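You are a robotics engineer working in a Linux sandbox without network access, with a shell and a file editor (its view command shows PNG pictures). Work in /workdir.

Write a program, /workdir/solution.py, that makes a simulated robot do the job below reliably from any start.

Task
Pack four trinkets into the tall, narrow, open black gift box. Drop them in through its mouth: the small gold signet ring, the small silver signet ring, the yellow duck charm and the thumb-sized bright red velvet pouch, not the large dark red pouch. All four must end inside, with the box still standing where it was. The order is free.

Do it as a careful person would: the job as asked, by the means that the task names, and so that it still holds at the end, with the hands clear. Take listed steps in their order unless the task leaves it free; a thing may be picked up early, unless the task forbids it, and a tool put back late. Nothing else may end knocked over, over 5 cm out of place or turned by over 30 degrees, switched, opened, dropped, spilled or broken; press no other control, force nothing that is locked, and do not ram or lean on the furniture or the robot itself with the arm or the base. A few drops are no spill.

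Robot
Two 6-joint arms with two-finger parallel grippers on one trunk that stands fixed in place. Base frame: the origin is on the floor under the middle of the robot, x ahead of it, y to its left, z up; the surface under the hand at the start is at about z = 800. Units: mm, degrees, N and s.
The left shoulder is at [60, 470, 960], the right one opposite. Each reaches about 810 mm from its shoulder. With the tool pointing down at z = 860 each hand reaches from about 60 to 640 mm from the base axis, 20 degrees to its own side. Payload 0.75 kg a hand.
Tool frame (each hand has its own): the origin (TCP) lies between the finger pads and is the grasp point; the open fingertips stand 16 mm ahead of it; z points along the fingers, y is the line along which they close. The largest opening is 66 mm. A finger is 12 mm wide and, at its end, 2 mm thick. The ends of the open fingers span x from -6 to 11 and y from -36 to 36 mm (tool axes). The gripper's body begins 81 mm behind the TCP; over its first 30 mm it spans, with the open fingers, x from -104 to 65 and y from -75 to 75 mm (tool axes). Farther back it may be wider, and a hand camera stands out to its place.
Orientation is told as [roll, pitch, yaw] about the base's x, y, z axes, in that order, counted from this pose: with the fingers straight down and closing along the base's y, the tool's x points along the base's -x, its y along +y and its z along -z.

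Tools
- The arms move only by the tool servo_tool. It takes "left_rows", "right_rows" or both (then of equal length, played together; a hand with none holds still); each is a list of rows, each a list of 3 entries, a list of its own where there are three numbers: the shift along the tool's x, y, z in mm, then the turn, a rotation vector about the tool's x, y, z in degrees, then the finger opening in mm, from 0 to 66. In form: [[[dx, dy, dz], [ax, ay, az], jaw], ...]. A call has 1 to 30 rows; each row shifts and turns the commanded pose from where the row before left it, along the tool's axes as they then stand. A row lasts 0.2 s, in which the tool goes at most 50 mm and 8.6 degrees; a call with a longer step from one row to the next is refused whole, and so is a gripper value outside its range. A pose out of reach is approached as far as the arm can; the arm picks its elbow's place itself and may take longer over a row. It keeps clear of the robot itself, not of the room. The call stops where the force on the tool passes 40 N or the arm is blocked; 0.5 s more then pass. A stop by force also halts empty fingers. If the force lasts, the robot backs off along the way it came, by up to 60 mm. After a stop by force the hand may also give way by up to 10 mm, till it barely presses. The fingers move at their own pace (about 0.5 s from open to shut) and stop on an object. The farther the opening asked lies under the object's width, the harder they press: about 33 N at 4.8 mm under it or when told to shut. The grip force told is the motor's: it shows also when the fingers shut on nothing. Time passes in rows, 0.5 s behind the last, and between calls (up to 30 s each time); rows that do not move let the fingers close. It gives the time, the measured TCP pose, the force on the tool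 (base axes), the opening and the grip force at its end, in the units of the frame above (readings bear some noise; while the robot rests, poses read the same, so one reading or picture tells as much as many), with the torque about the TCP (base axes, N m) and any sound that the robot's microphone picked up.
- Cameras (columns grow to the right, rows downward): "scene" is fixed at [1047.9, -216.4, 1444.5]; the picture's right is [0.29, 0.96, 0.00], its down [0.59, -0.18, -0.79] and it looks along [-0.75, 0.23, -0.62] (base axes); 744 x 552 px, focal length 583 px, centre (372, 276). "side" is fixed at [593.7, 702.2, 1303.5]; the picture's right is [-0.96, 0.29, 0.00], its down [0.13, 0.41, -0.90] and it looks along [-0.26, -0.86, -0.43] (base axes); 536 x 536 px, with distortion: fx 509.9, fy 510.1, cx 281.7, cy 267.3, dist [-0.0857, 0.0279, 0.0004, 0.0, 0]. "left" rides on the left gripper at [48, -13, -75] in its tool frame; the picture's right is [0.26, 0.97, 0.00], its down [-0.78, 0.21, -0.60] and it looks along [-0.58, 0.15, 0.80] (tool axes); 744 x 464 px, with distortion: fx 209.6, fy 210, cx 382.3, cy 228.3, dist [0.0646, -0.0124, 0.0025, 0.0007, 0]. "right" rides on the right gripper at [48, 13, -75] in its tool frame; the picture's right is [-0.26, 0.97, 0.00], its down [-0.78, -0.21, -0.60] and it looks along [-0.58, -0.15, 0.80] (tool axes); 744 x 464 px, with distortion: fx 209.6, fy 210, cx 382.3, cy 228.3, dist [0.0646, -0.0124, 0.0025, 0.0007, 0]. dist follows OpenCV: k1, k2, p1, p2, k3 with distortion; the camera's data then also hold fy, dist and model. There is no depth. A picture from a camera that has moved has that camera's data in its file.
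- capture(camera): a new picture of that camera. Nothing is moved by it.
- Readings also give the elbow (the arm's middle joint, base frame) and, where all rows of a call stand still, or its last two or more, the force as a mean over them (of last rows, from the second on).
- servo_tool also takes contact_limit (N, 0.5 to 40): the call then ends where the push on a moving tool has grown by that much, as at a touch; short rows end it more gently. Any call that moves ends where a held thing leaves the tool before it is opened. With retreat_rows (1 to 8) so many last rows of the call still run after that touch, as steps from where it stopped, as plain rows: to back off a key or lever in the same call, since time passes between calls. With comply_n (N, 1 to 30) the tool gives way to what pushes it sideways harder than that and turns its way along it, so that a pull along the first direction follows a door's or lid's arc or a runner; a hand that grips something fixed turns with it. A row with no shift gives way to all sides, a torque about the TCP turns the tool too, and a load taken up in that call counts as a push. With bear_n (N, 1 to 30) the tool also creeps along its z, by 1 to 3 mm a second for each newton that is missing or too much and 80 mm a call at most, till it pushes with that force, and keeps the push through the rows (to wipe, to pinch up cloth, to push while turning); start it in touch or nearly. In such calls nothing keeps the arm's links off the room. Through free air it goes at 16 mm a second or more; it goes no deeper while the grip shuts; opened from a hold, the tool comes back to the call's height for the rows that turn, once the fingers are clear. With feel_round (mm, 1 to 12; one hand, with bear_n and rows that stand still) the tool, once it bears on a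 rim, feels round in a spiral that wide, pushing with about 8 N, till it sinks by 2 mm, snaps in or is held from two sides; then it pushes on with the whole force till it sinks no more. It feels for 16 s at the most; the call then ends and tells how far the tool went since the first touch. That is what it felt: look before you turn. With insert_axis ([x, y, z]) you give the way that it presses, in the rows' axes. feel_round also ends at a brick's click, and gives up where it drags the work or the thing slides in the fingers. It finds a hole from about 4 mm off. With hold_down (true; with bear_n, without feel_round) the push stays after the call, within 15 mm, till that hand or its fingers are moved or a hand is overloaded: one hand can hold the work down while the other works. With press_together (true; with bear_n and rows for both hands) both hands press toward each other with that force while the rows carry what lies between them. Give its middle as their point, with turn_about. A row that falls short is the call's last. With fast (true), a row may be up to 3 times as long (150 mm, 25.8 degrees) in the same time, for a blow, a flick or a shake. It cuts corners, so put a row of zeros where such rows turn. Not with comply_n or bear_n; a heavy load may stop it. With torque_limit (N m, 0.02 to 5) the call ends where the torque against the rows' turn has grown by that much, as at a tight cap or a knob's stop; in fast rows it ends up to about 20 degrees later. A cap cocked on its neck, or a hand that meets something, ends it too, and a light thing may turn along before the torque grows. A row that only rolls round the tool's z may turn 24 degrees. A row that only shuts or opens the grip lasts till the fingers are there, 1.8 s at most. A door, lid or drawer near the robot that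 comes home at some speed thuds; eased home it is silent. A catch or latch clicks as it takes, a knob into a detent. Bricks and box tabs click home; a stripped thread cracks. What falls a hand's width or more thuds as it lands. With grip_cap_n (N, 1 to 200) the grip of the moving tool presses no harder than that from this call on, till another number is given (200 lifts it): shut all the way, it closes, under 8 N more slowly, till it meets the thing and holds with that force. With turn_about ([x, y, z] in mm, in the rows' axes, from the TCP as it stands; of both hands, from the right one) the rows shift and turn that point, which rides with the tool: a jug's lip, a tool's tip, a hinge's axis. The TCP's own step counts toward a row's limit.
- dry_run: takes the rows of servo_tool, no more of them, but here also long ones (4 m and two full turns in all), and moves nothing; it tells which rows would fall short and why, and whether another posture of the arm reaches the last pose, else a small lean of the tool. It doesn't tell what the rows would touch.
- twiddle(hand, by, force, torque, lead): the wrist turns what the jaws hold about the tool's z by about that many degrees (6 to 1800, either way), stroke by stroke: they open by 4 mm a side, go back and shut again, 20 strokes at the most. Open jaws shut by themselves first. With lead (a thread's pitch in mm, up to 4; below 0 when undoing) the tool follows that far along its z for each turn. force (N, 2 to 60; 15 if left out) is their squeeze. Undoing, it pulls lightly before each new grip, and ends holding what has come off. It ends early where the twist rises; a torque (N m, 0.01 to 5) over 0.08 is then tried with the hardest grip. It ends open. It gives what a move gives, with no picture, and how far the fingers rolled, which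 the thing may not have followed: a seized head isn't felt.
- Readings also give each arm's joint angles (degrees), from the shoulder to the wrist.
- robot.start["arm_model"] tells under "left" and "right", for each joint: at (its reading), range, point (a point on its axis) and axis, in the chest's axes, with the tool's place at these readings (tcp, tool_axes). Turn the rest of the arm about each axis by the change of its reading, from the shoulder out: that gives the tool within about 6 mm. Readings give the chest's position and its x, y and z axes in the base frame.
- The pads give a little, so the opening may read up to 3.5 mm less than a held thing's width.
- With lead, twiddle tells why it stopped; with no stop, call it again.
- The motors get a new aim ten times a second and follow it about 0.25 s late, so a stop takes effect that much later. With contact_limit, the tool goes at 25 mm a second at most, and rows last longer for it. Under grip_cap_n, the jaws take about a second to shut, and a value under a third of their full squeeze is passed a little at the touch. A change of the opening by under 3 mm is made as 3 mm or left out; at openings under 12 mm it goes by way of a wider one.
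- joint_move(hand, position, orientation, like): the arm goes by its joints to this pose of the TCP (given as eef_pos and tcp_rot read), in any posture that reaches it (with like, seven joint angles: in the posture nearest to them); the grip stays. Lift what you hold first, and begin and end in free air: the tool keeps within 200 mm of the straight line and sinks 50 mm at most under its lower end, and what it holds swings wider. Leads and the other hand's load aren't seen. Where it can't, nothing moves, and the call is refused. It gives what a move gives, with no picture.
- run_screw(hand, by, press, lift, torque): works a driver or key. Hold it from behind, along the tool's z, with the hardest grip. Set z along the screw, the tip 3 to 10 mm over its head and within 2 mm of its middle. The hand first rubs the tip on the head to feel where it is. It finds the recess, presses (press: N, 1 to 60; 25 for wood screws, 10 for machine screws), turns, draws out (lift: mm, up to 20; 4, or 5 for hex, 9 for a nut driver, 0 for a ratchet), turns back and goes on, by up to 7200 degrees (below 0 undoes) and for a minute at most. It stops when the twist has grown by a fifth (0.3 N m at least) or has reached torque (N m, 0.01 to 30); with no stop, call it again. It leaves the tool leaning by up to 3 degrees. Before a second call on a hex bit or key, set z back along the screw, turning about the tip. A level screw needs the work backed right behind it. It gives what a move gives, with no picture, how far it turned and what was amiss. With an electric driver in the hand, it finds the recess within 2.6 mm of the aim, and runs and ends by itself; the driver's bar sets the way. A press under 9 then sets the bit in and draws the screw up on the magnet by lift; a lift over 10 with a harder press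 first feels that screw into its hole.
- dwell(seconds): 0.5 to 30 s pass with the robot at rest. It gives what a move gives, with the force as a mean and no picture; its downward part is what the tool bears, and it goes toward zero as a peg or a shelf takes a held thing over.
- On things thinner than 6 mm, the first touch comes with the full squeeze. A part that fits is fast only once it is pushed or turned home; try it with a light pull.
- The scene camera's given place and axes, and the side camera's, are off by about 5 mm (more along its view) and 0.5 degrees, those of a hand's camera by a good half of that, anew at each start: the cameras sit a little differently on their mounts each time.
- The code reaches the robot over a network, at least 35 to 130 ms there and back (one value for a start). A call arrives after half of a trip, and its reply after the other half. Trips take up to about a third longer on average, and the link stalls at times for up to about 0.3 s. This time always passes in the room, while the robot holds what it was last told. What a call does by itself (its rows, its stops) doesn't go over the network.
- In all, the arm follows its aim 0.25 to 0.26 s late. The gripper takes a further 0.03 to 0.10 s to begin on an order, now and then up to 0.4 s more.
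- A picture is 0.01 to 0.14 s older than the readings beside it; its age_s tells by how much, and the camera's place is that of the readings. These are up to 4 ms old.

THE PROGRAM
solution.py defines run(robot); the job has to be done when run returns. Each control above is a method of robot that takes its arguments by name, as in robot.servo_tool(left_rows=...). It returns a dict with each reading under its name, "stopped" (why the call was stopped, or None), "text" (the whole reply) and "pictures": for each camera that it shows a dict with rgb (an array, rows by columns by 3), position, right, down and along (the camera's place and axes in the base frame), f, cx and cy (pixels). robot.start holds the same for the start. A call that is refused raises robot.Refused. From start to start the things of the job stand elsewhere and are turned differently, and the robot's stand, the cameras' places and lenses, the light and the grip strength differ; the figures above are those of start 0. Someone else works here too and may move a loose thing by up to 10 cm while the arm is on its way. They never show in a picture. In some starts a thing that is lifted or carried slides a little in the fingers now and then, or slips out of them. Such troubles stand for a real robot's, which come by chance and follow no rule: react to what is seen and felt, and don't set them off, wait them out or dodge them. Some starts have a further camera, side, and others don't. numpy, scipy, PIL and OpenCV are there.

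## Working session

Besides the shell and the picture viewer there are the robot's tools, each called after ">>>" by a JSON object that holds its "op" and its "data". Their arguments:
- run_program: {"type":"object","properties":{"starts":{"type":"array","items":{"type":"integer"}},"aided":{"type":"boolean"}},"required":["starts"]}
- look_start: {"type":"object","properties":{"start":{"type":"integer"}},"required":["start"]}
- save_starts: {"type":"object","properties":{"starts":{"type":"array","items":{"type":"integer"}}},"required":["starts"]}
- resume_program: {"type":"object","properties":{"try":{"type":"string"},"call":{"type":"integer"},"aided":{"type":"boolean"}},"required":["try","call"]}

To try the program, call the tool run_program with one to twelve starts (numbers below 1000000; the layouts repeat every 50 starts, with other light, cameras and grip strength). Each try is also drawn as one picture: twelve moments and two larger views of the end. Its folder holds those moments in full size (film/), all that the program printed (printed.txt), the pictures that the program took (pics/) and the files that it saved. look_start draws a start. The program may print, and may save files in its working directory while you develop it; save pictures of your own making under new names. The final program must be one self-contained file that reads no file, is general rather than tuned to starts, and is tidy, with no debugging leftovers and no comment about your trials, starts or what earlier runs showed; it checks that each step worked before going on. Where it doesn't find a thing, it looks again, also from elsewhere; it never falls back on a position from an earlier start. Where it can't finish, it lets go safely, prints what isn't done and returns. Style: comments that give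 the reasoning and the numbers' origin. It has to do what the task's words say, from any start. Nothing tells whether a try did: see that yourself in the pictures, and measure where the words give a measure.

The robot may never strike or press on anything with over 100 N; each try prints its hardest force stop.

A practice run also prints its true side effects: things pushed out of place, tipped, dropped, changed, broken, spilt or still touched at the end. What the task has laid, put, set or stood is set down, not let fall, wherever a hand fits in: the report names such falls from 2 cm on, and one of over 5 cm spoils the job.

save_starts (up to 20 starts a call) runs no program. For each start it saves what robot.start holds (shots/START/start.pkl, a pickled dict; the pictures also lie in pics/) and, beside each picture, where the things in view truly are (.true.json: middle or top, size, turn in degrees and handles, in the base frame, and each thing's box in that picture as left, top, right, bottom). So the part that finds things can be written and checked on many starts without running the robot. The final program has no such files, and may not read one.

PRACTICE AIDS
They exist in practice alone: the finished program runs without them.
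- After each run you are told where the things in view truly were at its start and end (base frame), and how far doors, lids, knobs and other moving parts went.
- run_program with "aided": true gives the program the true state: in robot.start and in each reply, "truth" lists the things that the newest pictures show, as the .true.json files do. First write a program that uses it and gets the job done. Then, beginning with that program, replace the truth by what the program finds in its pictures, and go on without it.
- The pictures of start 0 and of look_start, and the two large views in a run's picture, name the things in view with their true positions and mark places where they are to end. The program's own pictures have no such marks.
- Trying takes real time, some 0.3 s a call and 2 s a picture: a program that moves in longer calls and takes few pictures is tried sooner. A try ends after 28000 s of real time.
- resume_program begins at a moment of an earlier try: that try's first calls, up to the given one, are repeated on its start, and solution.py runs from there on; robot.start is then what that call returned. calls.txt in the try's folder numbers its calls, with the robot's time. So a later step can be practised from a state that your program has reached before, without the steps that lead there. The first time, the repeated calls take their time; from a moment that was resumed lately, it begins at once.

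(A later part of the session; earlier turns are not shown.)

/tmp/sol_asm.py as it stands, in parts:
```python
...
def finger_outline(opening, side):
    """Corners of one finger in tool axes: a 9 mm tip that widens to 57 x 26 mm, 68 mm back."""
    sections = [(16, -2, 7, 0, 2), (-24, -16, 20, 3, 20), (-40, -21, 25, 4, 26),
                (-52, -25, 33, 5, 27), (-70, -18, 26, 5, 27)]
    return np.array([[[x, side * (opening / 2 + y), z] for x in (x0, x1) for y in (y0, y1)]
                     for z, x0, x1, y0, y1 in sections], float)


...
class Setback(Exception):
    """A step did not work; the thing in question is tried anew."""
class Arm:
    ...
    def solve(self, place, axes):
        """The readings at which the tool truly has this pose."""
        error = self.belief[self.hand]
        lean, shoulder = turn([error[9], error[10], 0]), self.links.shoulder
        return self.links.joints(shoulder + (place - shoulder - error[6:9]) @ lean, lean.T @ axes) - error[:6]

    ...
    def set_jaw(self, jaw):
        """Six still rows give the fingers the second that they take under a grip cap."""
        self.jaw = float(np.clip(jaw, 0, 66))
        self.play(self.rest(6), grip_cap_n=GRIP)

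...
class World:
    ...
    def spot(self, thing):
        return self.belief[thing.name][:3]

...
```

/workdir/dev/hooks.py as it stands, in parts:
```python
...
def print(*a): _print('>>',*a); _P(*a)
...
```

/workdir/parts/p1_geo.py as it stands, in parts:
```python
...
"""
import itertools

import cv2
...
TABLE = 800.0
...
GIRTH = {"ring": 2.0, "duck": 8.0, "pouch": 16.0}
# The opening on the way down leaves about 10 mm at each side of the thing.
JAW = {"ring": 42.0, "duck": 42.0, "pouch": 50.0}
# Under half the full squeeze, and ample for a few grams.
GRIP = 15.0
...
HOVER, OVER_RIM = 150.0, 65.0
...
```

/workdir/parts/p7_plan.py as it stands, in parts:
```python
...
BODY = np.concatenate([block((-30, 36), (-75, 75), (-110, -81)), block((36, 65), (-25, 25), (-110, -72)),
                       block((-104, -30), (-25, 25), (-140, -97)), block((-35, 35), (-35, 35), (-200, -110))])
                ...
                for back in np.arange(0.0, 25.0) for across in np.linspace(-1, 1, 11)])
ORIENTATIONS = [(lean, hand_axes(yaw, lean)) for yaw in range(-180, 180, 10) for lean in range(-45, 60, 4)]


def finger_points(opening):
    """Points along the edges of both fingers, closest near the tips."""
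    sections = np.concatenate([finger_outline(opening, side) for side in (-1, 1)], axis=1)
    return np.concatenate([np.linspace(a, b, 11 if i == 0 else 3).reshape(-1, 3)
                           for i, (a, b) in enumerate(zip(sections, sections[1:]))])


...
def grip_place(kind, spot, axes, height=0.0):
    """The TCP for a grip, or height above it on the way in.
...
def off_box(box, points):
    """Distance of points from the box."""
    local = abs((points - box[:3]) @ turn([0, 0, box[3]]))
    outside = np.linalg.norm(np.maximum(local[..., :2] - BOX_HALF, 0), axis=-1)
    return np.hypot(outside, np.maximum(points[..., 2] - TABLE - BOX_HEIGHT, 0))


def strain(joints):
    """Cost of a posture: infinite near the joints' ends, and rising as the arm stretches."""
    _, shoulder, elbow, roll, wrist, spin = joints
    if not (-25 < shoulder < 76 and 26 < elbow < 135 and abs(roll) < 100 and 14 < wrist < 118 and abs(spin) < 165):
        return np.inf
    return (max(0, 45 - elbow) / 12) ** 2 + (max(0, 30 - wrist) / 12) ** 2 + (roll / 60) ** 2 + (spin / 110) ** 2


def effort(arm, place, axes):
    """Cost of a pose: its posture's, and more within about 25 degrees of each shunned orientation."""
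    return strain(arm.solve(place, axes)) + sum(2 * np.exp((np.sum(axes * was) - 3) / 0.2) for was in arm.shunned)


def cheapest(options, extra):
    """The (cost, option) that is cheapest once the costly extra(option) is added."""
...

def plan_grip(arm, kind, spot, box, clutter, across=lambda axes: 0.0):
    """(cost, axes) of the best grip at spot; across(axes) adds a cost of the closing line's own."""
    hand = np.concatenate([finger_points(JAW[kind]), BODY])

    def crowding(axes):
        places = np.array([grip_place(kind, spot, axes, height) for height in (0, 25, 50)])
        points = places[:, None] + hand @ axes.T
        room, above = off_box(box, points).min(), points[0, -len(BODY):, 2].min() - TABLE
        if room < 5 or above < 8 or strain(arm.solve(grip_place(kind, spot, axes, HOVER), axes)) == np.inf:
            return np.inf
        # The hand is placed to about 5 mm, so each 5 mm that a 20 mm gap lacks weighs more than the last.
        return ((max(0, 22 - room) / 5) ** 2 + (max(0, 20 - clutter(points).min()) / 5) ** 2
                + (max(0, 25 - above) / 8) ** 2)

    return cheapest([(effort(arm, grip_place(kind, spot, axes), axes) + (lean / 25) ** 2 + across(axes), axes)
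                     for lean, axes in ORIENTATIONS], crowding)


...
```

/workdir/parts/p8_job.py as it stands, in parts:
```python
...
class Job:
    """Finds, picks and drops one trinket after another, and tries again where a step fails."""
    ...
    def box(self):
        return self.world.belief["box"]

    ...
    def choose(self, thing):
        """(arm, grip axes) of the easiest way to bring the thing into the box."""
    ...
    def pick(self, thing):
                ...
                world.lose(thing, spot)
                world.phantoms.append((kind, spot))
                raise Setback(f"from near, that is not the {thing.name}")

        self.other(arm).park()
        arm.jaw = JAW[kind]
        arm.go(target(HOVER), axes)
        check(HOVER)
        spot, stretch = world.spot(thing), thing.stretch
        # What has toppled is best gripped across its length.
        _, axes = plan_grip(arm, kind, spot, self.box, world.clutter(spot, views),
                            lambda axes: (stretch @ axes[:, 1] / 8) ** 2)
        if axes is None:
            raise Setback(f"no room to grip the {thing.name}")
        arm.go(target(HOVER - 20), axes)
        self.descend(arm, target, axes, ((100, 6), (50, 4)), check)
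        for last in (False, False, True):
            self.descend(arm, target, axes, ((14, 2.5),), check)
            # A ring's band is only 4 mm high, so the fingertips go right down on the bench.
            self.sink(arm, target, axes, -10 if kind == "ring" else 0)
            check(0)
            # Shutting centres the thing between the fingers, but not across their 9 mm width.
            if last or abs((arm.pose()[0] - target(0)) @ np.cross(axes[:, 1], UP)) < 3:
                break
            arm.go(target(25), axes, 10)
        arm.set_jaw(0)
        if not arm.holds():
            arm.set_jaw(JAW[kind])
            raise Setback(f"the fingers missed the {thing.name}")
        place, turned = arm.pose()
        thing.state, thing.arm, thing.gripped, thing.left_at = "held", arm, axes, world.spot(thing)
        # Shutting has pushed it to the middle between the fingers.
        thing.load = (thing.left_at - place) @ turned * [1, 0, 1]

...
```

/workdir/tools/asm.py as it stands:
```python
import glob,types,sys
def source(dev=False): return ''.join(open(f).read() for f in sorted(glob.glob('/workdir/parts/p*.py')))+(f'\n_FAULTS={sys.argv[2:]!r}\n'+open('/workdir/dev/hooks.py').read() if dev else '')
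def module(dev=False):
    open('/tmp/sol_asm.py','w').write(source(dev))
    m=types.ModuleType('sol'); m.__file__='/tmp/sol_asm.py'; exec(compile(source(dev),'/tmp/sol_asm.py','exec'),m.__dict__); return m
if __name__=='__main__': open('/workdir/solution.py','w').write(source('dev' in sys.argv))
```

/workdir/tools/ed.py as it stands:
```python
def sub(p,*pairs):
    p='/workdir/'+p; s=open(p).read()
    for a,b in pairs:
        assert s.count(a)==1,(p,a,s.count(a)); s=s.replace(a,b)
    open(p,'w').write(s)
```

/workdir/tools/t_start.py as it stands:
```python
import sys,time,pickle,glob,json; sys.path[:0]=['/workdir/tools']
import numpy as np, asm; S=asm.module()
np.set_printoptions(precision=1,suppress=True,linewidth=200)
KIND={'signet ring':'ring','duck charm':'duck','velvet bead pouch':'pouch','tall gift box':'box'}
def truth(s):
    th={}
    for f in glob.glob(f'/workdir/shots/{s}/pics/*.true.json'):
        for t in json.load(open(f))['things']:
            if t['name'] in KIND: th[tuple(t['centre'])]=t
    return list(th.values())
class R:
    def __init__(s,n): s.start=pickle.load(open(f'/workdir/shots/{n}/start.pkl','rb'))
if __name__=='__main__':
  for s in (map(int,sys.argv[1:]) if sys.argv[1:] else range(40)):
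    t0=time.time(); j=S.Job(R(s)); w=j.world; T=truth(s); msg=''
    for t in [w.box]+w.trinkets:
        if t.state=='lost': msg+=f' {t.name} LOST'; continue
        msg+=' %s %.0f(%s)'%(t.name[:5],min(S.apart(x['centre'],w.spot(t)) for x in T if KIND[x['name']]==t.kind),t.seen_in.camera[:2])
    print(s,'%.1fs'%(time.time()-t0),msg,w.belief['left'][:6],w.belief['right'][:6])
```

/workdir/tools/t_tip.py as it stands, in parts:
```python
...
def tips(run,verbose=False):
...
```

```bash
cd /workdir; python3 - <<'E'
import sys; sys.path.insert(0,'tools')
from ed import sub
sub('parts/p1_geo.py',
('''# The opening on the way down leaves about 10 mm at each side of the thing.
JAW = {"ring": 42.0, "duck": 42.0, "pouch": 50.0}
''','''# The opening on the way down leaves about 10 mm at each side of the thing, or 5 mm in a tight place.
JAW = {"ring": 42.0, "duck": 42.0, "pouch": 50.0}
NARROW_JAW = {"ring": 34.0, "duck": 29.0, "pouch": 37.0}
'''))
sub('parts/p7_plan.py',
('range(-180, 180, 10) for lean','range(-180, 180, 5) for lean'),
('''def finger_points(opening):
    """Points along the edges of both fingers, closest near the tips."""
    sections = np.concatenate([finger_outline(opening, side) for side in (-1, 1)], axis=1)
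    return np.concatenate([np.linspace(a, b, 11 if i == 0 else 3).reshape(-1, 3)
                           for i, (a, b) in enumerate(zip(sections, sections[1:]))])
''','''@functools.lru_cache
def hand_points(opening):
    """Points of the hand's body and along the edges of both fingers, closest near the tips."""
    sections = np.concatenate([finger_outline(opening, side) for side in (-1, 1)], axis=1)
    return np.concatenate([BODY] + [np.linspace(a, b, 11 if i == 0 else 3).reshape(-1, 3)
                                    for i, (a, b) in enumerate(zip(sections, sections[1:]))])
'''),
('''    if not (-25 < shoulder < 76 and 26 < elbow < 135 and abs(roll) < 100 and 14 < wrist < 118 and abs(spin) < 165):
        return np.inf
    return (max(0, 45 - elbow) / 12) ** 2 + (max(0, 30 - wrist) / 12) ** 2 + (roll / 60) ** 2 + (spin / 110) ** 2
''','''    # The shoulder ends at 81 degrees; elbow and wrist lose a direction of motion when they are straight.
    if not (-25 < shoulder < 79 and 13 < elbow < 135 and abs(roll) < 100 and 14 < wrist < 118 and abs(spin) < 165):
        return np.inf
    return ((max(0, 45 - elbow) / 12) ** 2 + (max(0, 26 - elbow) / 5) ** 2 + (max(0, shoulder - 75) / 2) ** 2
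            + (max(0, 30 - wrist) / 12) ** 2 + (roll / 60) ** 2 + (spin / 110) ** 2)
'''),
('''def plan_grip(arm, kind, spot, box, clutter, across=lambda axes: 0.0):
    """(cost, axes) of the best grip at spot; across(axes) adds a cost of the closing line's own."""
    hand = np.concatenate([finger_points(JAW[kind]), BODY])

    def crowding(axes):
        places = np.array([grip_place(kind, spot, axes, height) for height in (0, 25, 50)])
        points = places[:, None] + hand @ axes.T
        room, above = off_box(box, points).min(), points[0, -len(BODY):, 2].min() - TABLE
        if room < 5 or above < 8 or strain(arm.solve(grip_place(kind, spot, axes, HOVER), axes)) == np.inf:
            return np.inf
        # The hand is placed to about 5 mm, so each 5 mm that a 20 mm gap lacks weighs more than the last.
        return ((max(0, 22 - room) / 5) ** 2 + (max(0, 20 - clutter(points).min()) / 5) ** 2
                + (max(0, 25 - above) / 8) ** 2)

    return cheapest([(effort(arm, grip_place(kind, spot, axes), axes) + (lean / 25) ** 2 + across(axes), axes)
                     for lean, axes in ORIENTATIONS], crowding)
''','''def crowding(kind, spot, axes, box, clutter):
    """(cost, opening) of the way in past the box, the clutter and the bench."""
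    places = np.array([grip_place(kind, spot, axes, height) for height in (0, 25, 50)])
    above = places[0, 2] + (BODY @ axes[2]).min() - TABLE
    ways = [(np.inf, JAW[kind])]
    # Narrow fingers may brush the thing, which is as bad as a 10 mm gap to the box.
    for opening, risk in ((JAW[kind], 0), (NARROW_JAW[kind], 6)):
        points = places[:, None] + hand_points(opening) @ axes.T
        room = off_box(box, points).min()
        # The hand is placed to about 5 mm, so each 5 mm that a 20 mm gap lacks weighs more than the last.
        if room > 2 and above > 8:
            ways.append((risk + (max(0, 22 - room) / 5) ** 2 + (max(0, 20 - clutter(points).min()) / 5) ** 2
                         + (max(0, 25 - above) / 8) ** 2, opening))
    return min(ways)


def plan_grip(arm, kind, spot, box, clutter, across=lambda axes: 0.0):
    """(cost, axes) of the best grip at spot; across(axes) adds a cost of the closing line's own."""
    def way_in(axes):
        if strain(arm.solve(grip_place(kind, spot, axes, HOVER), axes)) == np.inf:
            return np.inf
        return crowding(kind, spot, axes, box, clutter)[0]

    return cheapest([(effort(arm, grip_place(kind, spot, axes), axes) + (lean / 25) ** 2 + across(axes), axes)
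                     for lean, axes in ORIENTATIONS], way_in)
'''))
sub('parts/p1_geo.py',('import itertools\n','import functools\nimport itertools\n'))
sub('parts/p8_job.py',
('''        spot, stretch = world.spot(thing), thing.stretch
        # What has toppled is best gripped across its length.
        _, axes = plan_grip(arm, kind, spot, self.box, world.clutter(spot, views),
                            lambda axes: (stretch @ axes[:, 1] / 8) ** 2)
        if axes is None:
            raise Setback(f"no room to grip the {thing.name}")
''','''        spot, stretch = world.spot(thing), thing.stretch
        clutter = world.clutter(spot, views)
        # What has toppled is best gripped across its length.
        _, axes = plan_grip(arm, kind, spot, self.box, clutter, lambda axes: (stretch @ axes[:, 1] / 8) ** 2)
        if axes is None:
            raise Setback(f"no room to grip the {thing.name}")
        arm.jaw = opening = crowding(kind, spot, axes, self.box, clutter)[1]
'''),
('''            arm.set_jaw(JAW[kind])
            raise Setback(f"the fingers missed''','''            arm.set_jaw(opening)
            raise Setback(f"the fingers missed'''))
E
cat > tools/t_plan.py <<'E'
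import sys; sys.path[:0]=['/workdir/tools']
from t_start import *
def yl(ax): return '%.0f/%.0f'%(np.degrees(np.arctan2(-ax[0,1],ax[1,1])),np.degrees(np.arcsin(-ax[2,0])))
for s in (map(int,sys.argv[1:]) if sys.argv[1:] else range(50)):
    j=S.Job(R(s)); w=j.world; msg=''; t0=time.time()
    for t in w.trinkets:
        if t.state=='lost': msg+=' | LOST'; continue
        try: arm,ax=j.choose(t)
        except S.Setback as e: msg+=f' | {t.kind} NONE'; continue
        sp=w.spot(t); cl=w.clutter(sp,w.latest.values()); c,_=S.plan_grip(arm,t.kind,sp,j.box,cl); op=S.crowding(t.kind,sp,ax,j.box,cl)[1]
        P=np.array([S.grip_place(t.kind,sp,ax,h) for h in (0,25,50)]); room=S.off_box(j.box,P[:,None]+S.hand_points(op)@ax.T).min(); q=arm.solve(P[0],ax)
        if c>6 or op!=S.JAW[t.kind]: msg+=f' | {t.kind} {arm.hand[0]} c{c:.1f} {yl(ax)} jaw{op:.0f} room{room:.0f} sh{q[1]:.0f} el{q[2]:.0f}'
    print(s,'%.0fs'%(time.time()-t0),msg,flush=True)
E
python3 tools/t_plan.py 44 43 19 18 12 31 17 42 49
```

```text
44 3s  | duck r c31.0 90/47 jaw29 room7 sh76 el30
43 3s 
19 3s 
18 4s 
12 4s 
31 3s 
17 3s 
42 3s 
49 3s 
```

```bash
cd /workdir; python3 tools/asm.py dev; (python3 tools/t_plan.py > /tmp/plan50.txt 2>&1 &) ; cat tools/tr.py | head -30
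```

```text
import sys,re
# compact trace: only the last go of each run of gos
L=open(sys.argv[1]+'/trace.txt').read().split('\n'); a=int(sys.argv[2]) if len(sys.argv)>2 else 0; b=int(sys.argv[3]) if len(sys.argv)>3 else 9999
n=0
for i,l in enumerate(L):
    m=re.match(r' (go|look|jaw) +(\d+)',l)
    if m: n=int(m.group(2))
    if not a<=n<=b: continue
    if l.startswith(' go') and i+1<len(L) and L[i+1].startswith(' go') and 'all' not in sys.argv: continue
    l=re.sub(r' +',' ',l); l=re.sub(r' sag \[.*?\] F \[.*?\]','',l) if 'all' not in sys.argv else l
    if l.startswith(' look'): l=re.sub(r' \d\.\ds','',l)
    print(l[:170])
```

>>> {"op": "run_program", "data": {"starts": [44,94,144,194], "aided": true}}

```text
start 44: the program ran to its end; ended at 257 s after 158 calls; force stops 0; side effects: none; picture: runs/018_start44/film.png
truly, at the start (base frame, mm): signet ring middle [446.0, 124.0, 803.0], turned 44.0 degrees; tall gift box middle [468.0, 5.0, 838.0], turned -4.0 degrees; signet ring middle [479.0, -136.0, 803.0], turned 164.0 degrees; duck charm middle [544.0, 5.0, 817.0], turned 107.0 degrees; velvet bead pouch middle [600.0, -114.0, 818.0], turned 114.0 degrees; red jar lid middle [565.0, 240.0, 867.0], turned -90.0 degrees; red bead jar middle [565.0, 240.0, 835.0], turned -90.0 degrees; tall gift box lid middle [630.0, -50.0, 808.0], turned -90.0 degrees; wide shallow drawer middle [443.0, -39.0, 698.0], slid to 0.0 (shut 0.0, open 360.0); blue jar lid middle [565.0, 315.0, 867.0], turned -90.0 degrees; pliers middle [708.0, -222.0, 808.0], turned -82.0 degrees; blue bead jar middle [565.0, 315.0, 835.0], turned -90.0 degrees; index card middle [565.0, -520.0, 801.0], turned -90.0 degrees
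truly, at the end (base frame, mm): tall gift box middle [468.0, 5.0, 838.0], turned -4.0 degrees; duck charm middle [455.0, -6.0, 814.0], turned -177.0 degrees; blue jar lid middle [565.0, 315.0, 867.0], turned -90.0 degrees; white jar lid middle [565.0, 390.0, 867.0], turned -90.0 degrees; red jar lid middle [565.0, 240.0, 867.0], turned -90.0 degrees; blue bead jar middle [565.0, 315.0, 835.0], turned -90.0 degrees; white bead jar middle [565.0, 390.0, 835.0], turned -90.0 degrees; red bead jar middle [565.0, 240.0, 835.0], turned -90.0 degrees; wing earring card middle [399.0, 554.0, 801.0], turned -90.0 degrees; big satin scrunchie middle [350.0, -600.0, 815.0], turned -90.0 degrees; bangle middle [570.0, 480.0, 803.0], turned -90.0 degrees; index card middle [565.0, -520.0, 801.0], turned -90.0 degrees; bangle middle [570.0, 565.0, 803.0], turned -90.0 degrees; spray bottle trigger middle [753.0, 235.0, 1025.0], turned to -0.0 degrees (shut 0.0, open 20.0); resin pendant middle [680.0, 350.0, 803.0], turned 0.0 degrees; resin pendant middle [680.0, 295.0, 803.0], turned 0.0 degrees
truly, parts that move: wide shallow drawer slides from 0 (shut) to 360 (open) mm: 0 at the start, 0 to 0 on the way, 0 at the end; spray bottle trigger turns from 0 (shut) to 20 (open) degrees: -0 at the start, -0 to -0 on the way, -0 at the end; embosser lever turns from 0 (shut) to 45 (open) degrees: -0 at the start, -0 to -0 on the way, -0 at the end; tare key slides from 0 (shut) to 2 (open) mm: -0 at the start, -0 to -0 on the way, -0 at the end
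All four trinkets are in the box.

start 94: the program ran to its end; ended at 253 s after 158 calls; force stops 0; side effects: none; picture: runs/018_start94/film.png
truly, at the start (base frame, mm): signet ring middle [446.0, 124.0, 803.0], turned 44.0 degrees; tall gift box middle [468.0, 5.0, 838.0], turned -4.0 degrees; signet ring middle [479.0, -136.0, 803.0], turned 164.0 degrees; duck charm middle [544.0, 5.0, 817.0], turned 107.0 degrees; velvet bead pouch middle [600.0, -114.0, 818.0], turned 114.0 degrees; red jar lid middle [565.0, 240.0, 867.0], turned -90.0 degrees; red bead jar middle [565.0, 240.0, 835.0], turned -90.0 degrees; blue jar lid middle [565.0, 315.0, 867.0], turned -90.0 degrees; blue bead jar middle [565.0, 315.0, 835.0], turned -90.0 degrees; white jar lid middle [565.0, 390.0, 867.0], turned -90.0 degrees; white bead jar middle [565.0, 390.0, 835.0], turned -90.0 degrees; wide shallow drawer middle [443.0, -39.0, 698.0], slid to 0.0 (shut 0.0, open 360.0); tall gift box lid middle [630.0, -50.0, 808.0], turned -90.0 degrees; spray bottle trigger middle [753.0, 235.0, 1025.0], turned to -0.0 degrees (shut 0.0, open 20.0); resin pendant middle [680.0, 240.0, 803.0], turned 0.0 degrees
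truly, at the end (base frame, mm): tall gift box middle [468.0, 5.0, 838.0], turned -4.0 degrees; duck charm middle [457.0, 23.0, 822.0], turned 66.0 degrees; blue jar lid middle [565.0, 315.0, 867.0], turned -90.0 degrees; white jar lid middle [565.0, 390.0, 867.0], turned -90.0 degrees; red jar lid middle [565.0, 240.0, 867.0], turned -90.0 degrees; blue bead jar middle [565.0, 315.0, 835.0], turned -90.0 degrees; white bead jar middle [565.0, 390.0, 835.0], turned -90.0 degrees; red bead jar middle [565.0, 240.0, 835.0], turned -90.0 degrees; wing earring card middle [399.0, 554.0, 801.0], turned -90.0 degrees; big satin scrunchie middle [350.0, -600.0, 815.0], turned -90.0 degrees; bangle middle [570.0, 480.0, 803.0], turned -90.0 degrees; index card middle [565.0, -520.0, 801.0], turned -90.0 degrees; bangle middle [570.0, 565.0, 803.0], turned -90.0 degrees; spray bottle trigger middle [753.0, 235.0, 1025.0], turned to -0.0 degrees (shut 0.0, open 20.0); resin pendant middle [680.0, 350.0, 803.0], turned 0.0 degrees; resin pendant middle [680.0, 295.0, 803.0], turned 0.0 degrees
truly, parts that move: wide shallow drawer slides from 0 (shut) to 360 (open) mm: 0 at the start, 0 to 0 on the way, 0 at the end; spray bottle trigger turns from 0 (shut) to 20 (open) degrees: -0 at the start, -0 to -0 on the way, -0 at the end; embosser lever turns from 0 (shut) to 45 (open) degrees: -0 at the start, -0 to -0 on the way, -0 at the end; tare key slides from 0 (shut) to 2 (open) mm: -0 at the start, -0 to -0 on the way, -0 at the end
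All four trinkets are in the box.

start 144: the program ran to its end; ended at 354 s after 208 calls; force stops 0; side effects: none; picture: runs/018_start144/film.png
truly, at the start (base frame, mm): signet ring middle [446.0, 124.0, 803.0], turned 44.0 degrees; tall gift box middle [468.0, 5.0, 838.0], turned -4.0 degrees; signet ring middle [479.0, -136.0, 803.0], turned 164.0 degrees; duck charm middle [544.0, 5.0, 817.0], turned 107.0 degrees; velvet bead pouch middle [600.0, -114.0, 818.0], turned 114.0 degrees; red jar lid middle [565.0, 240.0, 867.0], turned -90.0 degrees; red bead jar middle [565.0, 240.0, 835.0], turned -90.0 degrees; blue jar lid middle [565.0, 315.0, 867.0], turned -90.0 degrees; blue bead jar middle [565.0, 315.0, 835.0], turned -90.0 degrees; wide shallow drawer middle [443.0, -39.0, 698.0], slid to 0.0 (shut 0.0, open 360.0)
truly, at the end (base frame, mm): tall gift box middle [468.0, 5.0, 838.0], turned -4.0 degrees; velvet bead pouch middle [453.0, 0.0, 825.0], turned 130.0 degrees; blue jar lid middle [565.0, 315.0, 867.0], turned -90.0 degrees; white jar lid middle [565.0, 390.0, 867.0], turned -90.0 degrees; red jar lid middle [565.0, 240.0, 867.0], turned -90.0 degrees; blue bead jar middle [565.0, 315.0, 835.0], turned -90.0 degrees; white bead jar middle [565.0, 390.0, 835.0], turned -90.0 degrees; red bead jar middle [565.0, 240.0, 835.0], turned -90.0 degrees; wing earring card middle [399.0, 554.0, 801.0], turned -90.0 degrees; big satin scrunchie middle [350.0, -600.0, 815.0], turned -90.0 degrees; bangle middle [570.0, 480.0, 803.0], turned -90.0 degrees; index card middle [565.0, -520.0, 801.0], turned -90.0 degrees; bangle middle [570.0, 565.0, 803.0], turned -90.0 degrees; spray bottle trigger middle [753.0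, 235.0, 1025.0], turned to -0.0 degrees (shut 0.0, open 20.0); resin pendant middle [680.0, 350.0, 803.0], turned 0.0 degrees; resin pendant middle [680.0, 295.0, 803.0], turned 0.0 degrees
truly, parts that move: wide shallow drawer slides from 0 (shut) to 360 (open) mm: 0 at the start, 0 to 0 on the way, 0 at the end; spray bottle trigger turns from 0 (shut) to 20 (open) degrees: -0 at the start, -0 to -0 on the way, -0 at the end; embosser lever turns from 0 (shut) to 45 (open) degrees: -0 at the start, -0 to -0 on the way, -0 at the end; tare key slides from 0 (shut) to 2 (open) mm: -0 at the start, -0 to -0 on the way, -0 at the end
Setback: the second ring is gone from its place
   !! 153 servo_tool stopped in row 6 (right hand): the held thing left the tool; the commanded pose is now the measured one ['heard: thud', 'stopped in row 6 (right hand): the held thing left the tool; the commanded pose is now the measured one']
Setback: the right arm stopped short: stopped in row 6 (right hand): the held thing left the tool; the commanded pose is now the measured one
Setback: the second ring slipped out of the fingers
All four trinkets are in the box.

start 194: the program ran to its end; ended at 259 s after 167 calls; force stops 0; side effects: none; picture: runs/018_start194/film.png
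truly, at the start (base frame, mm): signet ring middle [446.0, 124.0, 803.0], turned 44.0 degrees; tall gift box middle [468.0, 5.0, 838.0], turned -4.0 degrees; signet ring middle [479.0, -136.0, 803.0], turned 164.0 degrees; duck charm middle [544.0, 5.0, 817.0], turned 107.0 degrees; velvet bead pouch middle [600.0, -114.0, 818.0], turned 114.0 degrees; red jar lid middle [565.0, 240.0, 867.0], turned -90.0 degrees; red bead jar middle [565.0, 240.0, 835.0], turned -90.0 degrees; blue jar lid middle [565.0, 315.0, 867.0], turned -90.0 degrees; blue bead jar middle [565.0, 315.0, 835.0], turned -90.0 degrees; white jar lid middle [565.0, 390.0, 867.0], turned -90.0 degrees; tall gift box lid middle [630.0, -50.0, 808.0], turned -90.0 degrees; wide shallow drawer middle [443.0, -39.0, 698.0], slid to 0.0 (shut 0.0, open 360.0); white bead jar middle [565.0, 390.0, 835.0], turned -90.0 degrees; pliers middle [708.0, -222.0, 808.0], turned -82.0 degrees; spray bottle trigger middle [753.0, 235.0, 1025.0], turned to -0.0 degrees (shut 0.0, open 20.0); index card middle [565.0, -520.0, 801.0], turned -90.0 degrees
truly, at the end (base frame, mm): tall gift box middle [468.0, 5.0, 838.0], turned -4.0 degrees; velvet bead pouch middle [458.0, 17.0, 834.0], turned 91.0 degrees; blue jar lid middle [565.0, 315.0, 867.0], turned -90.0 degrees; white jar lid middle [565.0, 390.0, 867.0], turned -90.0 degrees; red jar lid middle [565.0, 240.0, 867.0], turned -90.0 degrees; blue bead jar middle [565.0, 315.0, 835.0], turned -90.0 degrees; white bead jar middle [565.0, 390.0, 835.0], turned -90.0 degrees; red bead jar middle [565.0, 240.0, 835.0], turned -90.0 degrees; wing earring card middle [399.0, 554.0, 801.0], turned -90.0 degrees; big satin scrunchie middle [350.0, -600.0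, 815.0], turned -90.0 degrees; bangle middle [570.0, 480.0, 803.0], turned -90.0 degrees; index card middle [565.0, -520.0, 801.0], turned -90.0 degrees; bangle middle [570.0, 565.0, 803.0], turned -90.0 degrees; spray bottle trigger middle [753.0, 235.0, 1025.0], turned to -0.0 degrees (shut 0.0, open 20.0); resin pendant middle [680.0, 350.0, 803.0], turned 0.0 degrees; resin pendant middle [680.0, 295.0, 803.0], turned 0.0 degrees
truly, parts that move: wide shallow drawer slides from 0 (shut) to 360 (open) mm: 0 at the start, 0 to 0 on the way, 0 at the end; spray bottle trigger turns from 0 (shut) to 20 (open) degrees: -0 at the start, -0 to -0 on the way, -0 at the end; embosser lever turns from 0 (shut) to 45 (open) degrees: -0 at the start, -0 to -0 on the way, -0 at the end; tare key slides from 0 (shut) to 2 (open) mm: -0 at the start, -0 to -0 on the way, -0 at the end
All four trinkets are in the box.
```

```bash
cd /workdir; cat /tmp/plan50.txt | awk 'NF>2'; wc -l /tmp/plan50.txt; python3 tools/t_end.py 018; python3 tools/tr.py runs/018_start44 82 112; for s in 94 144 194; do grep "plan_grip.*duck" runs/018_start$s/trace.txt; done; ls runs/018_start44/film
```

```text
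14 3s  | duck r c6.3 50/47 jaw42 room68 sh77 el30
26 3s  | pouch r c11.7 65/43 jaw50 room126 sh75 el28
44 3s  | duck r c31.0 90/47 jaw29 room7 sh76 el30
50 /tmp/plan50.txt
018_start144 cams 4 seen inside [2, 1, 1] open 23.0 14.6 21.1 23.2 22.1 Fmax 31 ['signet@55[508, -81, 803]', 'signet@153[525, -33, 802]'] ['the second ring is gone from its place', 'the right arm stopped short: stopped in row 6 (right hand): the held thing left the tool; the commanded pose is now the measured one', 'the second ring slipped out of the fingers']
018_start194 cams 4 seen inside [2, 1, 1] open 22.7 22.1 14.6 21.3 Fmax 34 [] []
018_start44 cams 4 seen inside [2, 1, 1] open 22.8 22.0 14.7 21.3 Fmax 31 [] []
018_start94 cams 4 seen inside [2, 1, 1] open 22.9 22.6 14.8 21.5 Fmax 31 [] []
 look 82 right box[471.5 4.6]e3.5 duck[548. 4.4]e4.1 pouch[ 603.2 -115.3]e3.4
 plan_grip left duck cost 38.9 yaw 95 lean -33 0.3s
 plan_drop left cost 2.0 yaw -50 lean 19
 plan_drop right cost 2.4 yaw 50 lean 23
 plan_grip right duck cost 30.9 yaw 90 lean 43 0.2s
 plan_drop right cost 0.8 yaw 50 lean 23
 plan_drop left cost 0.8 yaw -45 lean 23
 go 83 right to [548. -57.4 967.6] err [ 1.8 -1.5 0.6] tip 151.6 q [ 28. 59. 32. 42. 70. -67.] op 42.3
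 look 84 right box[471.5 4.6]e3.5 duck[547.7 4.4]e3.7
 plan_grip right duck cost 31.1 yaw 90 lean 43 0.3s
 go 88 right to [547.7 -37.7 917.6] err [ 0. 0.4 -2.9] tip 98.1 q [ 30. 63. 35. 44. 64. -70.] op 30.1
 look 89 right box[471.4 4.6]e3.5 duck[547.5 4.4]e3.5
 go 92 right to [547.5 -18. 867.6] err [-0.5 -0. 0.5] tip 51.5 q [ 32. 69. 32. 44. 61. -71.] op 30.1
 look 93 right box[471.3 4.5]e3.4 duck[547.3 4.4]e3.3
 go 96 right to [547.3 -3.9 831.6] err [0.8 0.2 0.8] tip 15.8 q [ 33. 75. 28. 45. 59. -71.] op 30.1
 look 97 right duck[547.3 4.4]e3.4
 go 101 right to [547.3 1.7 817.6] err [1.8 1.3 1.5] tip 2.6 q [ 34. 78. 24. 45. 59. -71.] op 30.1
 look 102 right 
 jaw 103 right 0.0 -> 14.7 13.0 at [548.6 3.3 819.1] t 169.9
 go 104 right to [548.7 -55.3 966.6] err [ 0.5 -0.1 -1.7] tip 148.3 q [ 29. 59. 32. 43. 70. -67.] op 14.7
 plan_drop right cost 0.9 yaw 50 lean 23
 plan_drop left cost 0.8 yaw -45 lean 23
 plan_drop right cost 0.9 yaw 50 lean 23
 go 105 right to [473. 6.5 957.5] err [-1.4 0.8 0.6] tip 140.6 q [48. 55. 33. 3. 69. 0.] op 14.7
 look 106 right box[471.3 4.6]e3.3 pouch[ 602.7 -115.4]e3.0
 go 109 right to [473. 6.6 917.5] err [ 1.2 -1.2 0.6] tip 100.6 q [48. 56. 40. 3. 62. 1.] op 14.7
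 look 110 right box[471.3 4.5]e3.3 pouch[ 602.7 -115.4]e3.0
 plan_grip left duck cost 37.7 yaw 100 lean -33 0.3s
 plan_grip right duck cost 31.4 yaw 90 lean 47 0.2s
 plan_grip right duck cost 31.6 yaw 90 lean 47 0.3s
 plan_grip left duck cost 31.7 yaw 95 lean -33 0.3s
 plan_grip right duck cost 29.4 yaw 90 lean 47 0.2s
 plan_grip right duck cost 29.3 yaw 90 lean 47 0.3s
 plan_grip left duck cost 38.3 yaw 100 lean -33 0.3s
 plan_grip right duck cost 32.4 yaw 90 lean 47 0.2s
 plan_grip right duck cost 36.3 yaw 90 lean 47 0.2s
00_0s.png
01_17s.png
02_34s.png
03_55s.png
04_71s.png
05_88s.png
06_113s.png
07_136s.png
08_162s.png
09_197s.png
10_234s.png
11_257s.png
```

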